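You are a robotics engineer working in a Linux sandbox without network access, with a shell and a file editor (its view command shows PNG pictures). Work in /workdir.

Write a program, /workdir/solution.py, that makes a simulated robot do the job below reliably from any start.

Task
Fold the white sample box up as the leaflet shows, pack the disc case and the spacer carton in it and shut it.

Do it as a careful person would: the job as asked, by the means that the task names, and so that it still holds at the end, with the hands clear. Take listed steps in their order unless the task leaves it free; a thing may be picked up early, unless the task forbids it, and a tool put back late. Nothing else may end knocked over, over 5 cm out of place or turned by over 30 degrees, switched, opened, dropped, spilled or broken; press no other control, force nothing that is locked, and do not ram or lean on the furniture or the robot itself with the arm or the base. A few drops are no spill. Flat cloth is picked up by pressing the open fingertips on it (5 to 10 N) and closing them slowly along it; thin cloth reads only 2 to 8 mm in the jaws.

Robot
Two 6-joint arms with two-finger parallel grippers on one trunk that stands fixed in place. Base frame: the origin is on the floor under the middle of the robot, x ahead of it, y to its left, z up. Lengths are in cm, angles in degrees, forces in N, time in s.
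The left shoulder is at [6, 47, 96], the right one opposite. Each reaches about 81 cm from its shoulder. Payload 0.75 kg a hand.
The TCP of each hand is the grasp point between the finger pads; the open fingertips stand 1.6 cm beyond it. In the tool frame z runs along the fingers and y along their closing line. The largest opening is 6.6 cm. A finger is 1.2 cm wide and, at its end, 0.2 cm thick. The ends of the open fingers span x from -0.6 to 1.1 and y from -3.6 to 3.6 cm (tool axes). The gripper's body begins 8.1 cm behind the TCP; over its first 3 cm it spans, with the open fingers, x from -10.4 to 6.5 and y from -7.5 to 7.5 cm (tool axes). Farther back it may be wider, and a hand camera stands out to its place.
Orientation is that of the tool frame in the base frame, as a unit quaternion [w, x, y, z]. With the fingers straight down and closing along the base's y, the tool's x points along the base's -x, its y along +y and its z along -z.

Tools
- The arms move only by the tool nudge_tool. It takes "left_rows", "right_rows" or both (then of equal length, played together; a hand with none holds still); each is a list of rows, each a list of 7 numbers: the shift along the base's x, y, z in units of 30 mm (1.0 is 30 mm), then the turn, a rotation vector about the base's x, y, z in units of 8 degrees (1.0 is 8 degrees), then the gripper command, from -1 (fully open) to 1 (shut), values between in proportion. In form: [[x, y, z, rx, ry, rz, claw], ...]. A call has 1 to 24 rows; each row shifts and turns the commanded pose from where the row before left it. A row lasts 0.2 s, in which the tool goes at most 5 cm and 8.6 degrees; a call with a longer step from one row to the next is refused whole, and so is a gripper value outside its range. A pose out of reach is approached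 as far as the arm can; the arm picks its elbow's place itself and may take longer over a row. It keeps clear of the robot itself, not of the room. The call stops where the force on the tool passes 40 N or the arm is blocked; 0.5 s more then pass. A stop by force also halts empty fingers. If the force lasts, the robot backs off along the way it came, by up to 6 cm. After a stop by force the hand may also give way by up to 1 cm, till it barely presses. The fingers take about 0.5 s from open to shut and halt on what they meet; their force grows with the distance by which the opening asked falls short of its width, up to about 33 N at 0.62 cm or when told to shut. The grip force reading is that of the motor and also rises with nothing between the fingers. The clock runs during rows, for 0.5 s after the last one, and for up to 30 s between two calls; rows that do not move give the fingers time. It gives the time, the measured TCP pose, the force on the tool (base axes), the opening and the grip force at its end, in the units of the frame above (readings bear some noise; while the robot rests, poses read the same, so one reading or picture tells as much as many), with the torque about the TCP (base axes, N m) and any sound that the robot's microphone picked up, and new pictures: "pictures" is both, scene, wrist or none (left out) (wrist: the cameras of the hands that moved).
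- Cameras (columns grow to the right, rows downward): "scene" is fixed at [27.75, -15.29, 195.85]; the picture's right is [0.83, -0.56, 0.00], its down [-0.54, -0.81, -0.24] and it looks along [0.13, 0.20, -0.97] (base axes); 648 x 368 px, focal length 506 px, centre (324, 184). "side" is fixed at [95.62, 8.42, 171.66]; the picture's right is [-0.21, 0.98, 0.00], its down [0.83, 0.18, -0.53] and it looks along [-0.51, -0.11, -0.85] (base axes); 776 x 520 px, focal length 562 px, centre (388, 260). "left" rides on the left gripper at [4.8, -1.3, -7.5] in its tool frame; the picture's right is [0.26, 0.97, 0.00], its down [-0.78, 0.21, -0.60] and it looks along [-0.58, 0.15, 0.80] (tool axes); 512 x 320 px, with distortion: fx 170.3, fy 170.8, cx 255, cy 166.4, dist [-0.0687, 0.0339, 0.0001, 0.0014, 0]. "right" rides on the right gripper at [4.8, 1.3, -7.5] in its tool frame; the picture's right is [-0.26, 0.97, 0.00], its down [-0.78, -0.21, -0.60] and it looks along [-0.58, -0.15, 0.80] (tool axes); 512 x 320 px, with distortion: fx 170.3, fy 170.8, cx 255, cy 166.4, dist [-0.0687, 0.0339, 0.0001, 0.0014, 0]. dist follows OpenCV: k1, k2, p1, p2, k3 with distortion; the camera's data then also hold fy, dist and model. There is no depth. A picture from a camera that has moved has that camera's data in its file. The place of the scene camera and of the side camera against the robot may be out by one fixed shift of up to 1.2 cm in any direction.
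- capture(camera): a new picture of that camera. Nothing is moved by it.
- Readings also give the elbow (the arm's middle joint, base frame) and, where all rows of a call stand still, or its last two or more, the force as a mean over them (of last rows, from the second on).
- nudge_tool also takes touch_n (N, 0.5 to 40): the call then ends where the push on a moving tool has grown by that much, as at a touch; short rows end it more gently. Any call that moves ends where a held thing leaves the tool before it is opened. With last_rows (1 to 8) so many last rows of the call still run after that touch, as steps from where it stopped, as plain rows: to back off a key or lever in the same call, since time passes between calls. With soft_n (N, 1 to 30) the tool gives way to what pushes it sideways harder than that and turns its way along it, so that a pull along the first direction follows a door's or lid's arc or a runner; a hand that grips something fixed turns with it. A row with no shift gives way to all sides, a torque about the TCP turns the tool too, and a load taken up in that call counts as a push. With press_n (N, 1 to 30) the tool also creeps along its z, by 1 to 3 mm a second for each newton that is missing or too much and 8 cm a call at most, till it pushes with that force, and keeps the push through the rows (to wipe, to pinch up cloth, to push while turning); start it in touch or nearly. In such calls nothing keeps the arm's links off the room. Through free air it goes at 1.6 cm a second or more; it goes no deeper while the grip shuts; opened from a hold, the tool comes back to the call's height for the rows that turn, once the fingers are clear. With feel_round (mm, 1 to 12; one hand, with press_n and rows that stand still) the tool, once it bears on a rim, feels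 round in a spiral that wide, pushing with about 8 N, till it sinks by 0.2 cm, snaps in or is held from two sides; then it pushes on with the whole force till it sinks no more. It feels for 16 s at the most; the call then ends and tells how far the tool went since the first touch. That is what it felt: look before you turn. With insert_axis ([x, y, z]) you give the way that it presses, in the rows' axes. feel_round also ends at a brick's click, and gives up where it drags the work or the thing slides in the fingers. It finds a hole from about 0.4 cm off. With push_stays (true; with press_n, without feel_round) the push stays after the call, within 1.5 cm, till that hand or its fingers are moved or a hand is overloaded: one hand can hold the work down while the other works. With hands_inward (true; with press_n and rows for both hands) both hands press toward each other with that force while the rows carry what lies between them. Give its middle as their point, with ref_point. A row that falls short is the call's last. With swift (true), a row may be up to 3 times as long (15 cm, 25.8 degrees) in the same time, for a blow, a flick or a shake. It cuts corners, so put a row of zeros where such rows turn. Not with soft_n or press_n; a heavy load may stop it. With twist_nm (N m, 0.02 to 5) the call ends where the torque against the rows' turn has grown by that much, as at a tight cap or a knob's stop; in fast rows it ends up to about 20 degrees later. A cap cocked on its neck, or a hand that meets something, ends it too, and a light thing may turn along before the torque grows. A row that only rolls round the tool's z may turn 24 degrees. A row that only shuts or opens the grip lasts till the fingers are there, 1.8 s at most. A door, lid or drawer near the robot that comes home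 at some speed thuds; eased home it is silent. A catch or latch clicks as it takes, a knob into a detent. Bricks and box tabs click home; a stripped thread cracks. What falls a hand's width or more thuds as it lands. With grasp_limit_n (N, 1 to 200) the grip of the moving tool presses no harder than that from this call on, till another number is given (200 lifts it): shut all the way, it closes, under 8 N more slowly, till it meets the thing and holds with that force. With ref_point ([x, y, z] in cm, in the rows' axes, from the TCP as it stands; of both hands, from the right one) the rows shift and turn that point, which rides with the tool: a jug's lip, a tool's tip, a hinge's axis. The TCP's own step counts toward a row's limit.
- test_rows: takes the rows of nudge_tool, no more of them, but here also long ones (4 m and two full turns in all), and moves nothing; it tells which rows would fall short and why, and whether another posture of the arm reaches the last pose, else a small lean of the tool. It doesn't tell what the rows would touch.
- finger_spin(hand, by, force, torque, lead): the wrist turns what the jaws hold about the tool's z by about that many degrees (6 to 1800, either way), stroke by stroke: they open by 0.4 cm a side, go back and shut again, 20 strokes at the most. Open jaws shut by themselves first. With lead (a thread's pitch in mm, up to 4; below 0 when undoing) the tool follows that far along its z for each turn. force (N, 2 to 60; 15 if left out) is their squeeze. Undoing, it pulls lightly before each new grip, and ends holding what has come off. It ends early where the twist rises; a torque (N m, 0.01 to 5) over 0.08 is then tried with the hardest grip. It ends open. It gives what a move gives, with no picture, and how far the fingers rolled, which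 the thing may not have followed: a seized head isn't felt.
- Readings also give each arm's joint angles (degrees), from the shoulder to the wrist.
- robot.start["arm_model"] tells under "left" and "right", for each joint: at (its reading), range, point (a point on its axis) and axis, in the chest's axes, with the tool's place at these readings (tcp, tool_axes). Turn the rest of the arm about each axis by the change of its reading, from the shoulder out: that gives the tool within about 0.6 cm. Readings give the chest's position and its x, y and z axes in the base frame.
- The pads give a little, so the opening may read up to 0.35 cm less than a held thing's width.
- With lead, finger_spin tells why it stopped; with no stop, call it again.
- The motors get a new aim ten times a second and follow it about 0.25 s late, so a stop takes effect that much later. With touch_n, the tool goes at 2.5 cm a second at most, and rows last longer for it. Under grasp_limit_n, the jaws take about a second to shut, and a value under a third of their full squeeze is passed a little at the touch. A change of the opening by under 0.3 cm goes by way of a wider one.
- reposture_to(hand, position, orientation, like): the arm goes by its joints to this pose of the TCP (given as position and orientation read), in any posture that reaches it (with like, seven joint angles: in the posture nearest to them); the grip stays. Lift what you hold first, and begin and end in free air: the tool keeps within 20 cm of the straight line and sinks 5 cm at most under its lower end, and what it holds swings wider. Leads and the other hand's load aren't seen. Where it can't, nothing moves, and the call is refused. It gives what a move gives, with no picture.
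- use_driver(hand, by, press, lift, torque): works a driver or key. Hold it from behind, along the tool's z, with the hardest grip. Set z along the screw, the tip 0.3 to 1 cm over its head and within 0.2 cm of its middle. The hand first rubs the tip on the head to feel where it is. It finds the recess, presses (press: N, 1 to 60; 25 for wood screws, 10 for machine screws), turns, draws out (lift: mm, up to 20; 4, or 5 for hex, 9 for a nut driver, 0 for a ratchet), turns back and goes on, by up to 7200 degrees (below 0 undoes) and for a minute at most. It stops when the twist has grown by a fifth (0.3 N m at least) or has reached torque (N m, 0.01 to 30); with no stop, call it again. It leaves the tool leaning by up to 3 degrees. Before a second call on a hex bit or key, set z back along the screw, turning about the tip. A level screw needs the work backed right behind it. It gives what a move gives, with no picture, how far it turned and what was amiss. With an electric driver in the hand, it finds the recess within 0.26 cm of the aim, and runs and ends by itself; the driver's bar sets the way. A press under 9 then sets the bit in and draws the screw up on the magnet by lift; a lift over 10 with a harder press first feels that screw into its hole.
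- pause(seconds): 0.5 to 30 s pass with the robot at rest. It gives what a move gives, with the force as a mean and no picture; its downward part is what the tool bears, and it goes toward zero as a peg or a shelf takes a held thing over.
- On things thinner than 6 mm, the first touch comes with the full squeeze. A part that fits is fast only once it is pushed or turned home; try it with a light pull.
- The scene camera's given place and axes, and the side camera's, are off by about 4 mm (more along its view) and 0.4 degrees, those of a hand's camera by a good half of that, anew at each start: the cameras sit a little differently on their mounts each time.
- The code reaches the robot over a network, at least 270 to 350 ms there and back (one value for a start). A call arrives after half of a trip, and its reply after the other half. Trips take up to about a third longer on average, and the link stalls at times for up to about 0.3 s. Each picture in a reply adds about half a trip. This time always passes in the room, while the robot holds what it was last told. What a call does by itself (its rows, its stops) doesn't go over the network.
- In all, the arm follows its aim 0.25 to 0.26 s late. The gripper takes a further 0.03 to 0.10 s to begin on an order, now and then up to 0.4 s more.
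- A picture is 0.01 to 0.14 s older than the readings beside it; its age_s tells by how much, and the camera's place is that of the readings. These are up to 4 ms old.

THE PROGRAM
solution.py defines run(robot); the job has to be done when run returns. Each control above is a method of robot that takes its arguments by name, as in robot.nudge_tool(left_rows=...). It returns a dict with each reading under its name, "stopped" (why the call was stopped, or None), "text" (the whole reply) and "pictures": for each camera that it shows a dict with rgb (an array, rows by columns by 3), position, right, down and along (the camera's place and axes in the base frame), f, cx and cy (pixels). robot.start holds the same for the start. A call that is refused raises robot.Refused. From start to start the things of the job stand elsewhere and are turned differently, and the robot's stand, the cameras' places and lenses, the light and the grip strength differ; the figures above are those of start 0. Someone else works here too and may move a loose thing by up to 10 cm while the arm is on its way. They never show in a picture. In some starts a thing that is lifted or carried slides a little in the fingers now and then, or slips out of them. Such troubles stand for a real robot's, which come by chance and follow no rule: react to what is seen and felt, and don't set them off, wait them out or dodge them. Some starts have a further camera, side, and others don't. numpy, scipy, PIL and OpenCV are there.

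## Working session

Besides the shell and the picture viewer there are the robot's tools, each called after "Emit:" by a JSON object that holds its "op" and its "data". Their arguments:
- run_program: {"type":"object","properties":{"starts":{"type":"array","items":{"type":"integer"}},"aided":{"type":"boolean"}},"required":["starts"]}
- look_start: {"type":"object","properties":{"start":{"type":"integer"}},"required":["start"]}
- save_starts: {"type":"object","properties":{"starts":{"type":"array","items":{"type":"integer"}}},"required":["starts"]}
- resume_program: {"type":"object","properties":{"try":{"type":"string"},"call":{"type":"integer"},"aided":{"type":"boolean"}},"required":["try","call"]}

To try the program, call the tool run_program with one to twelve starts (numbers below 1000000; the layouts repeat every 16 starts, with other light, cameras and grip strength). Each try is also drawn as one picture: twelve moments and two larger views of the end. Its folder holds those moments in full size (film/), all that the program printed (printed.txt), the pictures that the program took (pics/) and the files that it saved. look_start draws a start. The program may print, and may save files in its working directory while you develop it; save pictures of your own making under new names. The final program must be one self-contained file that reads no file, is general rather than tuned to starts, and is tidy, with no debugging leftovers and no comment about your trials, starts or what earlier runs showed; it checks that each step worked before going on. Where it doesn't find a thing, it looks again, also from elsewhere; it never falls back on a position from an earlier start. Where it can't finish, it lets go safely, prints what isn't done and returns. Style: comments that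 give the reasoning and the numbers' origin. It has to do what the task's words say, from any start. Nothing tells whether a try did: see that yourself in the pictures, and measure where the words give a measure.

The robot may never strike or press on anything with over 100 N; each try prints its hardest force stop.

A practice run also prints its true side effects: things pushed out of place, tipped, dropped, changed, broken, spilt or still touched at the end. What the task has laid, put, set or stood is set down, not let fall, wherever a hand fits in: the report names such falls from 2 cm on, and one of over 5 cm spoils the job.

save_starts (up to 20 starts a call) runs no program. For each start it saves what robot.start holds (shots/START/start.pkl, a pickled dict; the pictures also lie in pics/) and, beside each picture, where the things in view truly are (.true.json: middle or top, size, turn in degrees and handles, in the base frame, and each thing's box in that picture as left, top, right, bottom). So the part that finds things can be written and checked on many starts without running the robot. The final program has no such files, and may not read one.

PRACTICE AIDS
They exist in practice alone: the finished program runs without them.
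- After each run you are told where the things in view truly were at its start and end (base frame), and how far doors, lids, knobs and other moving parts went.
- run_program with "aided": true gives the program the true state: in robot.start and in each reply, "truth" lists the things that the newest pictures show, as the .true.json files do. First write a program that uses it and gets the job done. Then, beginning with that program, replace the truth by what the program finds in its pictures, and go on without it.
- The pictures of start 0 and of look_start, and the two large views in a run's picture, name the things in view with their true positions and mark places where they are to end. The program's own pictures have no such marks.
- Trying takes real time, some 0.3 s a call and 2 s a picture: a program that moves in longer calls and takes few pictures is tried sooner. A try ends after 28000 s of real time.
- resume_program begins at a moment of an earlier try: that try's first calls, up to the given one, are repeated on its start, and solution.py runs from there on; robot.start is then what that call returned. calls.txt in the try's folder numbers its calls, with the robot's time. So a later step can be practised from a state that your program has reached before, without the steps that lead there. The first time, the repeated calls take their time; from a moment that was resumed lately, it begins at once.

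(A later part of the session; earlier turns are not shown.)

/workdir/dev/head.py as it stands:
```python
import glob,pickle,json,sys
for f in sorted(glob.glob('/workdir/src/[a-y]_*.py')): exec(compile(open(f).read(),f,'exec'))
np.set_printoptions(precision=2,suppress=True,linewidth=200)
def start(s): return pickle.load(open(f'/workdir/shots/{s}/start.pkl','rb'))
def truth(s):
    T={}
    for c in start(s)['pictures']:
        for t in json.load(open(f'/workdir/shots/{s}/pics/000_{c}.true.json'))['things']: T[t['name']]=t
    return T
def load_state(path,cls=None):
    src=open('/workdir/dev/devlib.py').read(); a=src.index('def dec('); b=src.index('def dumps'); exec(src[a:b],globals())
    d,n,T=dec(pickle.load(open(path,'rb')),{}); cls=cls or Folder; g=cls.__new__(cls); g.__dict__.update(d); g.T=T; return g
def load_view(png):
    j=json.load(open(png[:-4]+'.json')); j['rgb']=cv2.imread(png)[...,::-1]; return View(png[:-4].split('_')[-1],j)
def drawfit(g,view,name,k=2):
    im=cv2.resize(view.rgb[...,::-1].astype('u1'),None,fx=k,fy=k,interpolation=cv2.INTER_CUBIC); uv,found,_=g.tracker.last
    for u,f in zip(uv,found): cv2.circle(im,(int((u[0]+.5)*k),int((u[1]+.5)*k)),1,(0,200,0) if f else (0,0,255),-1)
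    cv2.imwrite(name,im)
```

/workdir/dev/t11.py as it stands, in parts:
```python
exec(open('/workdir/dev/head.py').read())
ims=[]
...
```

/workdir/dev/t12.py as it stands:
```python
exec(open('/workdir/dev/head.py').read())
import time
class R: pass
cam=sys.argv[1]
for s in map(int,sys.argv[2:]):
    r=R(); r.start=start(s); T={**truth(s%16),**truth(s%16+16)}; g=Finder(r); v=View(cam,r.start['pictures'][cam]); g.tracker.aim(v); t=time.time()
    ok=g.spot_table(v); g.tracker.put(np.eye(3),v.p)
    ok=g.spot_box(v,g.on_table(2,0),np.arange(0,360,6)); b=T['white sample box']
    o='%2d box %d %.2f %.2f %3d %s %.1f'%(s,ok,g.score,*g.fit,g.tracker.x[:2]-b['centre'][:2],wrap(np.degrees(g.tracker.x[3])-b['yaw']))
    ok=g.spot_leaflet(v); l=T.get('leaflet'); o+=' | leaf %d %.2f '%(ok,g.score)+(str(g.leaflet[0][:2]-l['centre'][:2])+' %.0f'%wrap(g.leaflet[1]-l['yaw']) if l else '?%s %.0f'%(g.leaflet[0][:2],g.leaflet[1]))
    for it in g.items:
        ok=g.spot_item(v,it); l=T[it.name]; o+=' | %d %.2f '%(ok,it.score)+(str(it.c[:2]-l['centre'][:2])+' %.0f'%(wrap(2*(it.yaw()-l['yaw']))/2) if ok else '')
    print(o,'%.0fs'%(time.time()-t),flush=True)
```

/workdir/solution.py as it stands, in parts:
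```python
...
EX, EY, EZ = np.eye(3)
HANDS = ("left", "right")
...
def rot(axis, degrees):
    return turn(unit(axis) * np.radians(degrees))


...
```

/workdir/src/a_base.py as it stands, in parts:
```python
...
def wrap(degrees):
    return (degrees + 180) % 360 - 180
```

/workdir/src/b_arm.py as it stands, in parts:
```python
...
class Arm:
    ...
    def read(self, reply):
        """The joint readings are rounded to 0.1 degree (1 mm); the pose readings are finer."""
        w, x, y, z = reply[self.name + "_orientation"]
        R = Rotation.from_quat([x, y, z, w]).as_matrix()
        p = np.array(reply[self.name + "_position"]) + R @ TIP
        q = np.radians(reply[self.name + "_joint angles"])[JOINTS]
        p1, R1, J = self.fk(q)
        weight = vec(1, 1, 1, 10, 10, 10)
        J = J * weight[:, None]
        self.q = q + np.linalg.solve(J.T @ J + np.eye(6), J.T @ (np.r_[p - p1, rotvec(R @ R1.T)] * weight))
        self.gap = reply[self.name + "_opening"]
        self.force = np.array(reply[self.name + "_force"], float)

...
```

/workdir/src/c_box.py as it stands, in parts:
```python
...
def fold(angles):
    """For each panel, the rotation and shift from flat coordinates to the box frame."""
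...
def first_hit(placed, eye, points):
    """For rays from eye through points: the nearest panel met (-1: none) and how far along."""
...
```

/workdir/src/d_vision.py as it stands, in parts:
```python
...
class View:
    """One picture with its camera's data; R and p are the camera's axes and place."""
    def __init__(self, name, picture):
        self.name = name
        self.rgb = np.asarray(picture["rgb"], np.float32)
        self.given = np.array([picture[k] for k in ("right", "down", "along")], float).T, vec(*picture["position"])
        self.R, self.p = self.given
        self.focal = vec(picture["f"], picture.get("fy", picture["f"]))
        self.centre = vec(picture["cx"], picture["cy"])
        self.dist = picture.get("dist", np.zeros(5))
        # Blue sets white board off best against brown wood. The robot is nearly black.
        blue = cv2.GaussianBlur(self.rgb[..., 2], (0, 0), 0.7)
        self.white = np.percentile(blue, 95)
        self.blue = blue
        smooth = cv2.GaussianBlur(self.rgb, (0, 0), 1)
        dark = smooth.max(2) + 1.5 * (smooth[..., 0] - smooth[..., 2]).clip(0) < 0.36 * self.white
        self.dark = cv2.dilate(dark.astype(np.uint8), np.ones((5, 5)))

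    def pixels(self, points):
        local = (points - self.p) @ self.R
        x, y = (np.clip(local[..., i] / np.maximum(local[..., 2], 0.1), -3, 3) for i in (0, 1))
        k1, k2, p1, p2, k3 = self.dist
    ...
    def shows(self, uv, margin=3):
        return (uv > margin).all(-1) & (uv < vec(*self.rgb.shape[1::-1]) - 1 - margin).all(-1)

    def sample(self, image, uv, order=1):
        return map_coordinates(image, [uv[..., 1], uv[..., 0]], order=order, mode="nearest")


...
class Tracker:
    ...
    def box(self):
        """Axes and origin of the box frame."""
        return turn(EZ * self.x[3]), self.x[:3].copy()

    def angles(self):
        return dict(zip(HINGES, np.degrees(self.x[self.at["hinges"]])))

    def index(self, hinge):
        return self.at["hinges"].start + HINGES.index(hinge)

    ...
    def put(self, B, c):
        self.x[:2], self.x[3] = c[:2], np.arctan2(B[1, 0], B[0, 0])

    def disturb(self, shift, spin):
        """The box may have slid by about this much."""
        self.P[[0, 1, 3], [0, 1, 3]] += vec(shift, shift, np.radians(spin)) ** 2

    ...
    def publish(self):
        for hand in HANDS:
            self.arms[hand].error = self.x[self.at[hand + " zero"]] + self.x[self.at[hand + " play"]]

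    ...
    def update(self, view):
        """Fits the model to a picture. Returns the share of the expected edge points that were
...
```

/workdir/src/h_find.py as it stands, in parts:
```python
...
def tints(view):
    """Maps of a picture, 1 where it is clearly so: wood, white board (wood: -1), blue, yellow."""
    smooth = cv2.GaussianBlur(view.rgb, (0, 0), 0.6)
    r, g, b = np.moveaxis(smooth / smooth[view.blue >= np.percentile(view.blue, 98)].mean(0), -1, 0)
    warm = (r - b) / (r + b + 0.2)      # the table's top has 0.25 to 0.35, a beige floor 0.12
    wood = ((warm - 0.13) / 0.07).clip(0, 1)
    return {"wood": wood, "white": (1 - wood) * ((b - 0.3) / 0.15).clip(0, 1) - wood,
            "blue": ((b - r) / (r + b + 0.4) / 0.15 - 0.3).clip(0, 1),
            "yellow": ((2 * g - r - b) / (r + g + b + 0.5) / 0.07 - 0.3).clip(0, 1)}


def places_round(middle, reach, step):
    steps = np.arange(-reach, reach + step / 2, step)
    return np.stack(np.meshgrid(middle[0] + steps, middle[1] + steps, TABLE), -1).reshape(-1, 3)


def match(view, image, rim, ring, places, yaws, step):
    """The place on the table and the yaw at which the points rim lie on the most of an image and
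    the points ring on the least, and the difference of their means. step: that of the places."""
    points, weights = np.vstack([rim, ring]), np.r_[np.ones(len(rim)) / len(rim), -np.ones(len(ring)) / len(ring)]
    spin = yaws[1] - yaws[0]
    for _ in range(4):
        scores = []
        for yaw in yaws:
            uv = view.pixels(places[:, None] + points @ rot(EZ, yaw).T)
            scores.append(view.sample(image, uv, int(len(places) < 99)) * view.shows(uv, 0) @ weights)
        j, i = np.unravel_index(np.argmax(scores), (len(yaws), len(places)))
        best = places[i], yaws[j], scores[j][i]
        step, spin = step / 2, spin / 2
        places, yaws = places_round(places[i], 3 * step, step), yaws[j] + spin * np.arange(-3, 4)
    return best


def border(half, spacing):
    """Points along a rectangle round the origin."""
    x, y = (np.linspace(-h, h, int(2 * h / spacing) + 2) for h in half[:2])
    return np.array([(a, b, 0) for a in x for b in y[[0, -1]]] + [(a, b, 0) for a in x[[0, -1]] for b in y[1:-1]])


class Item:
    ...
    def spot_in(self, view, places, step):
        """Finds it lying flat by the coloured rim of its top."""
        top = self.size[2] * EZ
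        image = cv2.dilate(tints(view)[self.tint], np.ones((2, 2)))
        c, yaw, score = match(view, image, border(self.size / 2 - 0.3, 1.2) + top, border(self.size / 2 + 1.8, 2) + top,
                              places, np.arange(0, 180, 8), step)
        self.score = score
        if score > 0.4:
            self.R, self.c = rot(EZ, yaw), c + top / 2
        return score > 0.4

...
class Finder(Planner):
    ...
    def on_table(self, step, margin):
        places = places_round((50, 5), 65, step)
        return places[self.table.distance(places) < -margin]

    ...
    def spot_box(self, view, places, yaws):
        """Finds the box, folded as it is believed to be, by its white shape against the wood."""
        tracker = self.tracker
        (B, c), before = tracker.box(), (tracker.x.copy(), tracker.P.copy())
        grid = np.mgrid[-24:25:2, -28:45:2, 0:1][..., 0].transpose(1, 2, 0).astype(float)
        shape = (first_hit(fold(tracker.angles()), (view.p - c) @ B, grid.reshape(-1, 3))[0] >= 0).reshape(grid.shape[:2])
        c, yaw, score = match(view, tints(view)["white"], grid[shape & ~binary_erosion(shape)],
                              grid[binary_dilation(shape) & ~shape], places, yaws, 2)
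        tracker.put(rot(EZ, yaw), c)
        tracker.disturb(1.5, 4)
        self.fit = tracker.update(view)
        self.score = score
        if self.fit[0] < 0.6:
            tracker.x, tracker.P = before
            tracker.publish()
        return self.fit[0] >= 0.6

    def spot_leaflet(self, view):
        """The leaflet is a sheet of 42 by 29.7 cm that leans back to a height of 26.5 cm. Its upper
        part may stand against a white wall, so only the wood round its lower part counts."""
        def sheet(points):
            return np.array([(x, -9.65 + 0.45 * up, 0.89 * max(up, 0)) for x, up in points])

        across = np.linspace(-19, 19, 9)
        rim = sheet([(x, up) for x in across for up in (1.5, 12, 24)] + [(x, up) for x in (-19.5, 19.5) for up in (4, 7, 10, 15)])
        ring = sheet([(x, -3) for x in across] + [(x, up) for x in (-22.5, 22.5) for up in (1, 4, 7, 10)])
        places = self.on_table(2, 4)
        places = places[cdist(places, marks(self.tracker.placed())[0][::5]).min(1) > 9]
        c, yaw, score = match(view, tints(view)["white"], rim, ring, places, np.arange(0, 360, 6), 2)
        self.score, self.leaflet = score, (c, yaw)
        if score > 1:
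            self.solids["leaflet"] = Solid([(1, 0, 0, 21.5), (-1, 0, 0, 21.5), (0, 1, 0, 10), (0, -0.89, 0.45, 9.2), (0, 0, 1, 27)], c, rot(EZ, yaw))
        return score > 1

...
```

View /workdir/dev/a.png

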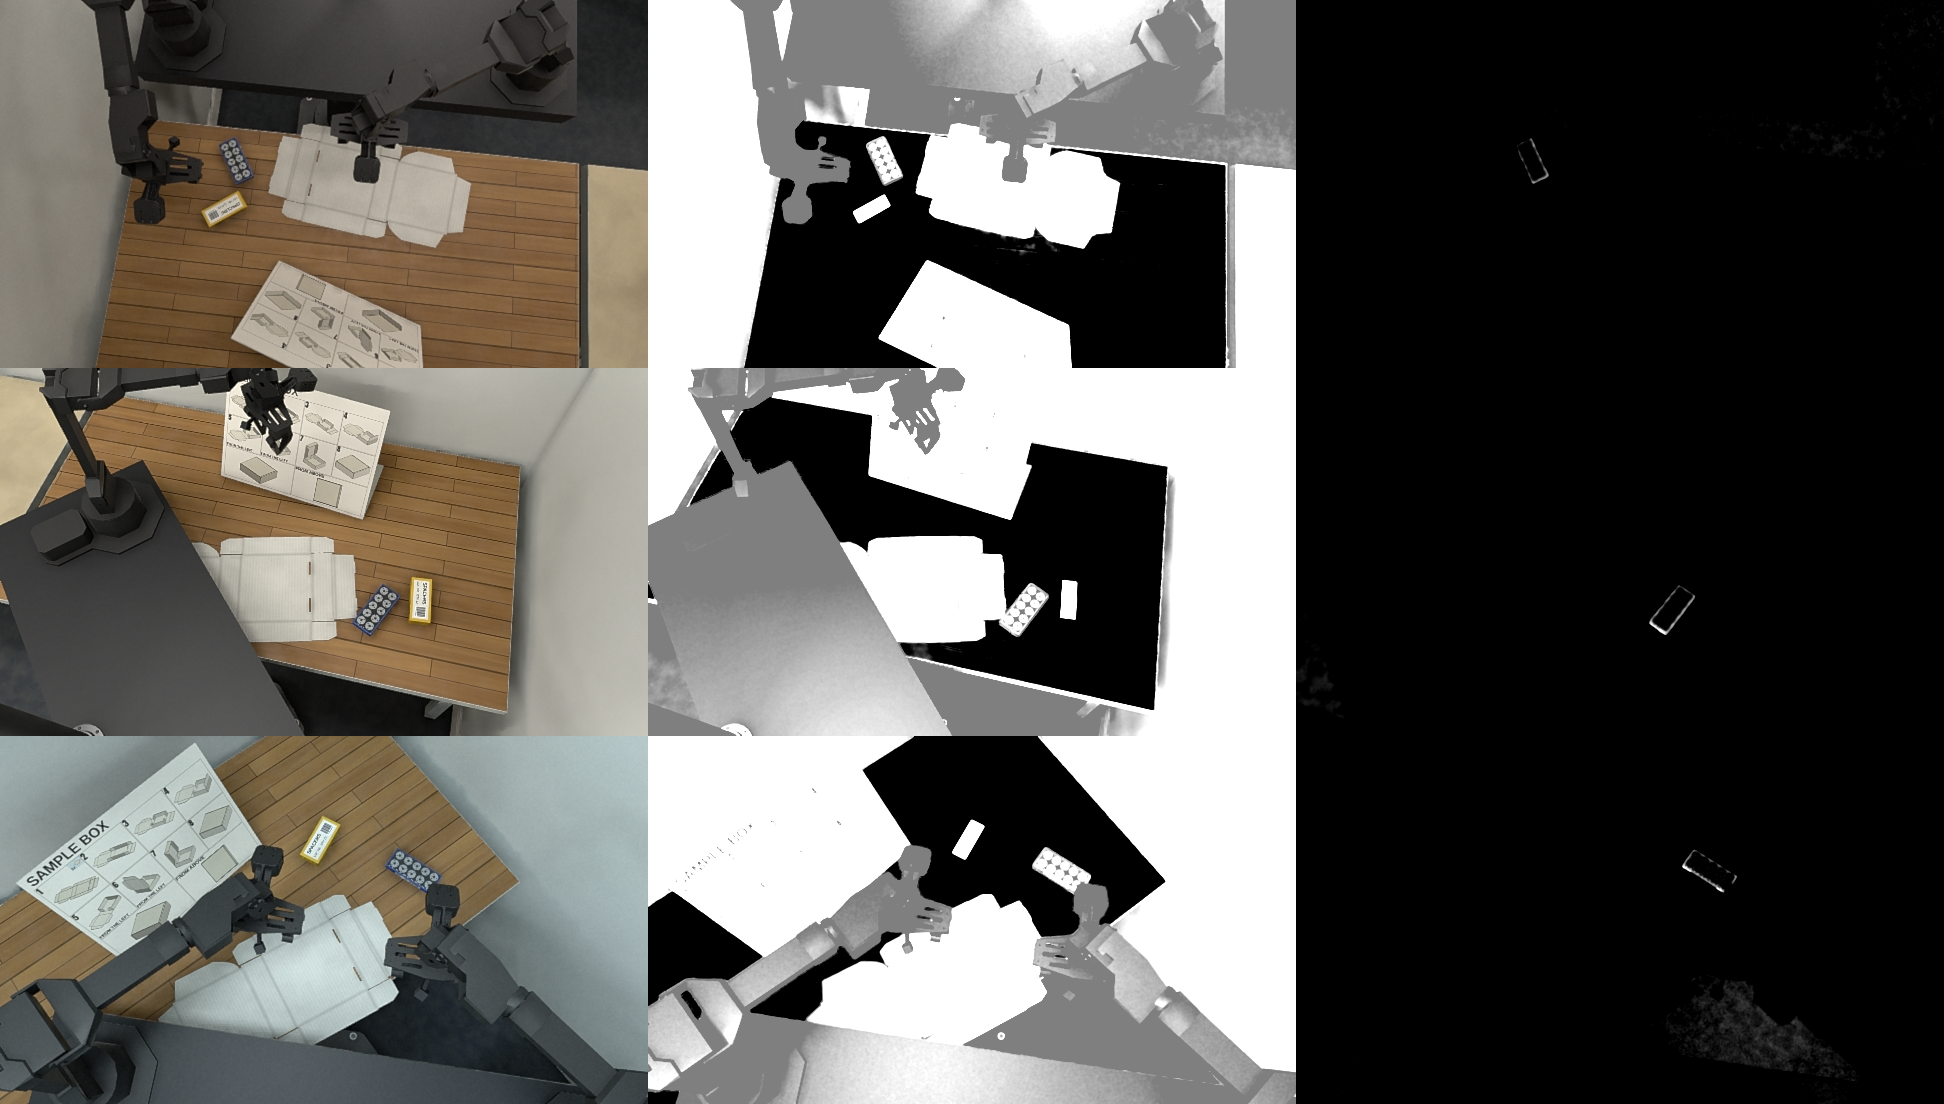

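```bash
cd /workdir; python - <<'E'
p='/workdir/src/d_vision.py'; s=open(p).read()
s=s.replace('''        self.dark = cv2.dilate(dark.astype(np.uint8), np.ones((5, 5)))
''','''        self.dark = cv2.dilate(dark.astype(np.uint8), np.ones((5, 5)))
        if name not in HANDS:       # the platform's top may shine
            corners = self.pixels(np.mgrid[0:20:2j, -55:55:2j, 85:91:2j].reshape(3, -1).T)
            cv2.fillConvexPoly(self.dark, cv2.convexHull(corners.astype(np.int32)), 1)
''')
open(p,'w').write(s)
p='/workdir/src/h_find.py'; s=open(p).read()
a=s.index('def match('); b=s.index('def border(')
s=s[:a]+'''def matches(view, image, rim, ring, places, yaws, step):
    """Places on the table and yaws at which the points rim lie on the most of an image and the
    points ring on the least, best first, each with the difference of the two means."""
    points, weights = np.vstack([rim, ring]), np.r_[np.ones(len(rim)) / len(rim), -np.ones(len(ring)) / len(ring)]

    def scores(places, yaws, order):
        grids = (view.pixels(places[:, None] + points @ rot(EZ, yaw).T) for yaw in yaws)
        return np.array([view.sample(image, uv, order) * view.shows(uv, 0) @ weights for uv in grids])

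    coarse = scores(places, yaws, 0)
    while True:
        j, i = np.unravel_index(coarse.argmax(), coarse.shape)
        c, yaw = places[i], yaws[j]
        coarse[np.ix_(np.abs(wrap(yaws - yaw)) < 30, np.linalg.norm(places - c, axis=1) < 4 * step)] = -2
        for part in (2, 4, 8):
            near, turns = places_round(c, 3 * step / part, step / part), yaw + (yaws[1] - yaws[0]) / part * np.arange(-3, 4)
            fine = scores(near, turns, 1)
            j, i = np.unravel_index(fine.argmax(), fine.shape)
            c, yaw = near[i], turns[j]
        yield c, yaw, fine.max()


'''+s[b:]
s=s.replace('''        c, yaw, score = match(view, image, border(self.size / 2 - 0.3, 1.2) + top, border(self.size / 2 + 1.8, 2) + top,
                              places, np.arange(0, 180, 8), step)
        self.score = score
        if score > 0.4:
            self.R, self.c = rot(EZ, yaw), c + top / 2
        return score > 0.4''','''        c, yaw, score = next(matches(view, image, border(self.size / 2 - 0.3, 1.2) + top, border(self.size / 2 + 1.8, 2) + top,
                                     places, np.arange(0, 180, 8), step))
        self.score = score
        if score > 0.33:
            self.R, self.c = rot(EZ, yaw), c + top / 2
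        return score > 0.33''')
a=s.index('        (B, c), before = tracker.box()'); b=s.index('    def spot_leaflet')
s=s[:a]+'''        (B, c), before = tracker.box(), (tracker.x, tracker.P)
        grid = np.mgrid[-24:25:2, -28:45:2, 0:1][..., 0].transpose(1, 2, 0).astype(float)
        shape = (first_hit(fold(tracker.angles()), (view.p - c) @ B, grid.reshape(-1, 3))[0] >= 0).reshape(grid.shape[:2])
        found = matches(view, tints(view)["white"], grid[shape & ~binary_erosion(shape)],
                        grid[binary_dilation(shape) & ~shape], places, yaws, 2)
        most, best = 0, before
        for _, (c, yaw, _) in zip(range(8), found):
            tracker.x, tracker.P = (a.copy() for a in before)
            tracker.put(rot(EZ, yaw), c)
            tracker.disturb(1.5, 4)
            share, count = tracker.update(view)
            if share > 0.6 and share * count > most:
                most, best, self.fit = share * count, (tracker.x, tracker.P), (share, count)
            if share > 0.85 and count > 150:
                break
        tracker.x, tracker.P = best
        tracker.publish()
        self.score=_
        return most > 0

'''+s[b:]
s=s.replace('self.on_table(2, 4)','self.on_table(2, -6)').replace('''c, yaw, score = match(view, tints(view)["white"], rim, ring, places, np.arange(0, 360, 6), 2)''','''c, yaw, score = next(matches(view, tints(view)["white"], rim, ring, places, np.arange(0, 360, 6), 2))''')
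s=s.replace('''((b - 0.3) / 0.15).clip(0, 1) - wood''','''((b - 0.42) / 0.15).clip(0, 1) * (view.dark == 0) - wood''').replace("((b - r) / (r + b + 0.4) / 0.15 - 0.3)","((b - r) / (r + b + 0.4) / 0.1 - 0.35)")
open(p,'w').write(s)
E
sed -i 's/^    ok=g.spot_table(v);/    g.fit=0,0; ok=g.spot_table(v);/' dev/t12.py
(python dev/t12.py scene $(seq 0 15) > /tmp/a.txt & python dev/t12.py scene $(seq 16 31) > /tmp/b.txt; wait); cat /tmp/a.txt /tmp/b.txt
```

```text
 0 box 1 0.90 0.99 316 [0.52 1.15] 0.1 | leaf 1 1.43 [-0.95 -0.25] 5 | 1 0.85 [0.15 0.97] -1 | 1 0.92 [0.5  0.95] 1 6s
 1 box 1 1.14 1.01 323 [-1.22  0.07] 0.1 | leaf 1 1.67 [-0.1 -0.1] -1 | 1 0.94 [-1.67 -0.1 ] 0 | 1 0.96 [-1.28  0.03] 0 5s
 2 box 1 1.24 1.01 337 [ 0.13 -1.3 ] -0.1 | leaf 1 1.65 [ 1.35 -1.4 ] 1 | 1 0.97 [-0.27 -1.62] 0 | 1 0.98 [ 0.12 -1.45] -1 5s
 3 box 1 1.25 1.01 391 [-0.61  0.48] 0.5 | leaf 1 1.14 [ 48.9 -21.2] -12 | 1 0.98 [-0.65  0.  ] 0 | 1 0.97 [-0.47  0.32] 1 4s
 4 box 1 1.12 0.93 276 [-0.67 -0.86] 0.3 | leaf 1 1.99 [ 0.   -2.05] 1 | 1 0.70 [-0.42 -0.8 ] 0 | 1 0.86 [-0.58 -0.6 ] -2 5s
 5 box 1 1.50 1.01 414 [ 0.3  -0.17] 0.2 | leaf 1 2.00 ?[68.   -3.75] 271 | 1 0.72 [0.23 0.55] -1 | 1 0.93 [0.35 0.05] 0 4s
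 6 box 1 1.25 0.98 379 [0.77 0.36] -0.0 | leaf 1 1.93 [ 1.35 -1.2 ] 0 | 1 0.78 [1.3  0.62] 0 | 1 0.49 [1.15 0.38] 0 4s
 7 box 1 1.20 1.00 381 [-0.85 -0.3 ] 0.3 | leaf 1 2.00 [-0.45 -0.3 ] 1 | 1 0.96 [-0.38  0.12] 0 | 1 0.68 [-0.5  -0.05] -2 4s
 8 box 1 1.67 1.00 364 [0.32 1.01] -0.3 | leaf 1 2.00 ?[80.25  1.  ] 257 | 1 0.53 [-0.12  2.12] -1 | 1 0.87 [-0.15  1.55] 2 7s
 9 box 1 1.36 0.98 404 [0.31 0.84] -0.1 | leaf 1 1.91 ?[80.    2.25] 250 | 1 0.54 [0.6  1.38] -1 | 1 0.87 [0.38 0.98] 0 6s
10 box 1 1.14 0.97 235 [ 0.85 -0.6 ] 0.1 | leaf 1 2.00 ?[57.5 41.5] 312 | 1 0.82 [ 0.48 -0.95] 1 | 1 0.97 [ 0.83 -0.93] 0 5s
11 box 1 1.39 0.99 279 [ 0.61 -0.09] -0.1 | leaf 1 2.00 ?[80.75 -4.  ] 286 | 1 0.54 [ 0.4  -0.15] 0 | 1 0.35 [0.23 0.05] -3 5s
12 box 1 1.23 0.94 321 [-0.03  0.39] 0.2 | leaf 1 2.00 ?[70.   7.5] 253 | 1 0.69 [-0.43  0.65] 0 | 1 0.97 [-0.38  0.35] -1 8s
13 box 1 1.68 0.99 491 [-0.25  0.87] -0.3 | leaf 1 1.97 ?[76.   -6.25] 272 | 1 0.99 [0.15 0.88] 0 | 1 0.98 [-0.08  0.88] 0 6s
14 box 1 1.19 1.00 209 [-0.64  0.16] -0.4 | leaf 1 2.00 ?[71.25 -5.75] 272 | 1 0.83 [-0.77  0.15] 0 | 1 0.97 [-0.95 -0.02] -1 5s
15 box 1 1.06 1.01 271 [ 0.38 -0.53] -0.5 | leaf 1 1.91 [ 0.6 -1.6] -2 | 1 0.81 [-0.2  -1.15] 0 | 1 0.98 [ 0.25 -0.78] 0 5s
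16 box 0 0.42 0.00   0 [-11.88  -4.08] -36.0 | leaf 1 1.52 [1.8  0.75] -5 | 1 0.63 [-0.6   0.22] 0 | 1 0.90 [-0.12 -0.43] 0 8s
17 box 1 1.21 0.99 206 [0.09 0.11] 0.1 | leaf 1 1.71 [ 0.9 -0.1] -3 | 1 0.63 [-0.17 -0.35] -1 | 1 0.86 [ 0.1 -0.1] 0 5s
18 box 1 1.19 0.97 231 [0.28 0.49] -0.0 | leaf 1 1.77 [1.1 0.6] 1 | 1 0.99 [0.1  0.38] -1 | 1 0.93 [0.5  0.17] -1 5s
19 box 1 1.26 0.99 381 [ 1.06 -1.2 ] 0.3 | leaf 1 1.77 [ 1.9  -2.45] 0 | 1 0.88 [ 0.73 -1.38] 0 | 1 0.96 [ 1.15 -1.68] 0 5s
20 box 1 1.20 0.98 381 [0.57 1.17] 0.5 | leaf 1 1.43 [1.  0.2] 2 | 1 0.82 [-0.17  1.2 ] 0 | 1 0.84 [0.17 1.4 ] 0 4s
21 box 1 1.48 0.94 366 [-0.91 -0.16] 0.4 | leaf 1 2.00 ?[66.5  -3.75] 268 | 1 0.86 [-1.15 -0.2 ] 0 | 1 0.93 [-0.9  -0.32] 0 5s
22 box 1 1.19 1.00 223 [-0.19  0.61] 0.4 | leaf 1 1.63 [ 1.1 -0.2] -1 | 1 0.60 [-0.2   0.38] 0 | 1 0.77 [-0.1  0.5] 1 4s
23 box 1 1.36 1.00 376 [0.23 0.67] -0.1 | leaf 1 1.79 [1.3 0.2] -1 | 1 0.94 [-0.12  0.75] 1 | 1 1.00 [0.12 0.57] 0 4s
24 box 1 1.67 1.00 381 [-0.66  0.5 ] -0.1 | leaf 1 2.00 ?[79.25  0.25] 256 | 1 0.54 [-1.12  1.5 ] 0 | 1 0.87 [-0.9  0.8] 0 6s
25 box 1 1.35 1.00 280 [ 0.6  -0.39] 0.4 | leaf 1 1.94 ?[80.25  0.75] 250 | 1 0.66 [1.1  0.12] 0 | 1 0.83 [ 1.   -0.15] 1 6s
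26 box 1 1.18 0.99 208 [ 0.26 -1.13] -0.1 | leaf 1 1.75 ?[57.   40.25] 312 | 1 0.74 [-0.02 -1.57] -1 | 1 0.89 [ 0.2  -1.43] 0 5s
27 box 1 1.51 0.98 472 [-0.94 -0.1 ] 0.5 | leaf 1 1.74 ?[79.5 -3.5] 286 | 1 0.62 [-0.6   0.23] 1 | 1 0.92 [-0.65  0.43] 0 5s
28 box 1 1.12 0.88 277 [-0.1   0.48] 0.2 | leaf 1 1.83 ?[70.25  7.25] 257 | 1 0.88 [-0.43  0.65] 1 | 1 0.83 [-0.5  0.6] 1 8s
29 box 1 1.48 0.93 300 [-0.85  0.41] -0.5 | leaf 1 2.00 ?[75. -7.] 273 | 0 0.15  | 1 0.47 [-0.7  -0.12] -2 5s
30 box 1 1.26 0.99 228 [-0.57  0.45] -0.5 | leaf 1 2.00 ?[71.5 -6. ] 272 | 1 0.53 [-0.77  0.4 ] 0 | 1 0.60 [-1.33  0.35] -2 6s
31 box 1 0.87 1.03 259 [-1.19  0.76] -0.3 | leaf 1 2.00 [-1.9  0.9] -0 | 1 0.91 [-1.08  0.85] 0 | 1 0.99 [-1.12  0.85] 0 4s
```

```bash
cd /workdir; cat > dev/t13.py <<'E'
exec(open('/workdir/dev/head.py').read())
ims=[]
for s in range(16):
    st=start(s); v=View('scene',st['pictures']['scene'])
    x,y=np.meshgrid(np.arange(110,-10,-.35),np.arange(80,-80,-.35),indexing='ij'); P=np.stack([x,y,74+0*x],-1); uv=v.pixels(P).astype('f4')
    im=cv2.remap(v.rgb[...,::-1].astype('u1'),uv[...,0],uv[...,1],cv2.INTER_LINEAR)
    px=lambda p:(int((80-p[1])/.35),int((110-p[0])/.35))
    for h in HANDS:
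        cv2.circle(im,px((6,47 if h=='left' else -47)),8,(0,0,255),2); cv2.circle(im,px(st[h+'_position']),5,(0,255,255),2); cv2.circle(im,px((27,39 if h=='left' else -39)),5,(0,255,0),2)
    cv2.putText(im,'%d L%.0f R%.0f'%(s,st['left_position'][2],st['right_position'][2]),(4,14),0,.5,(0,0,255),1); ims.append(im)
cv2.imwrite('dev/a.png',np.vstack([np.hstack(ims[i:i+4]) for i in range(0,16,4)]))
E
python dev/t13.py
```

```text
(no output)
```

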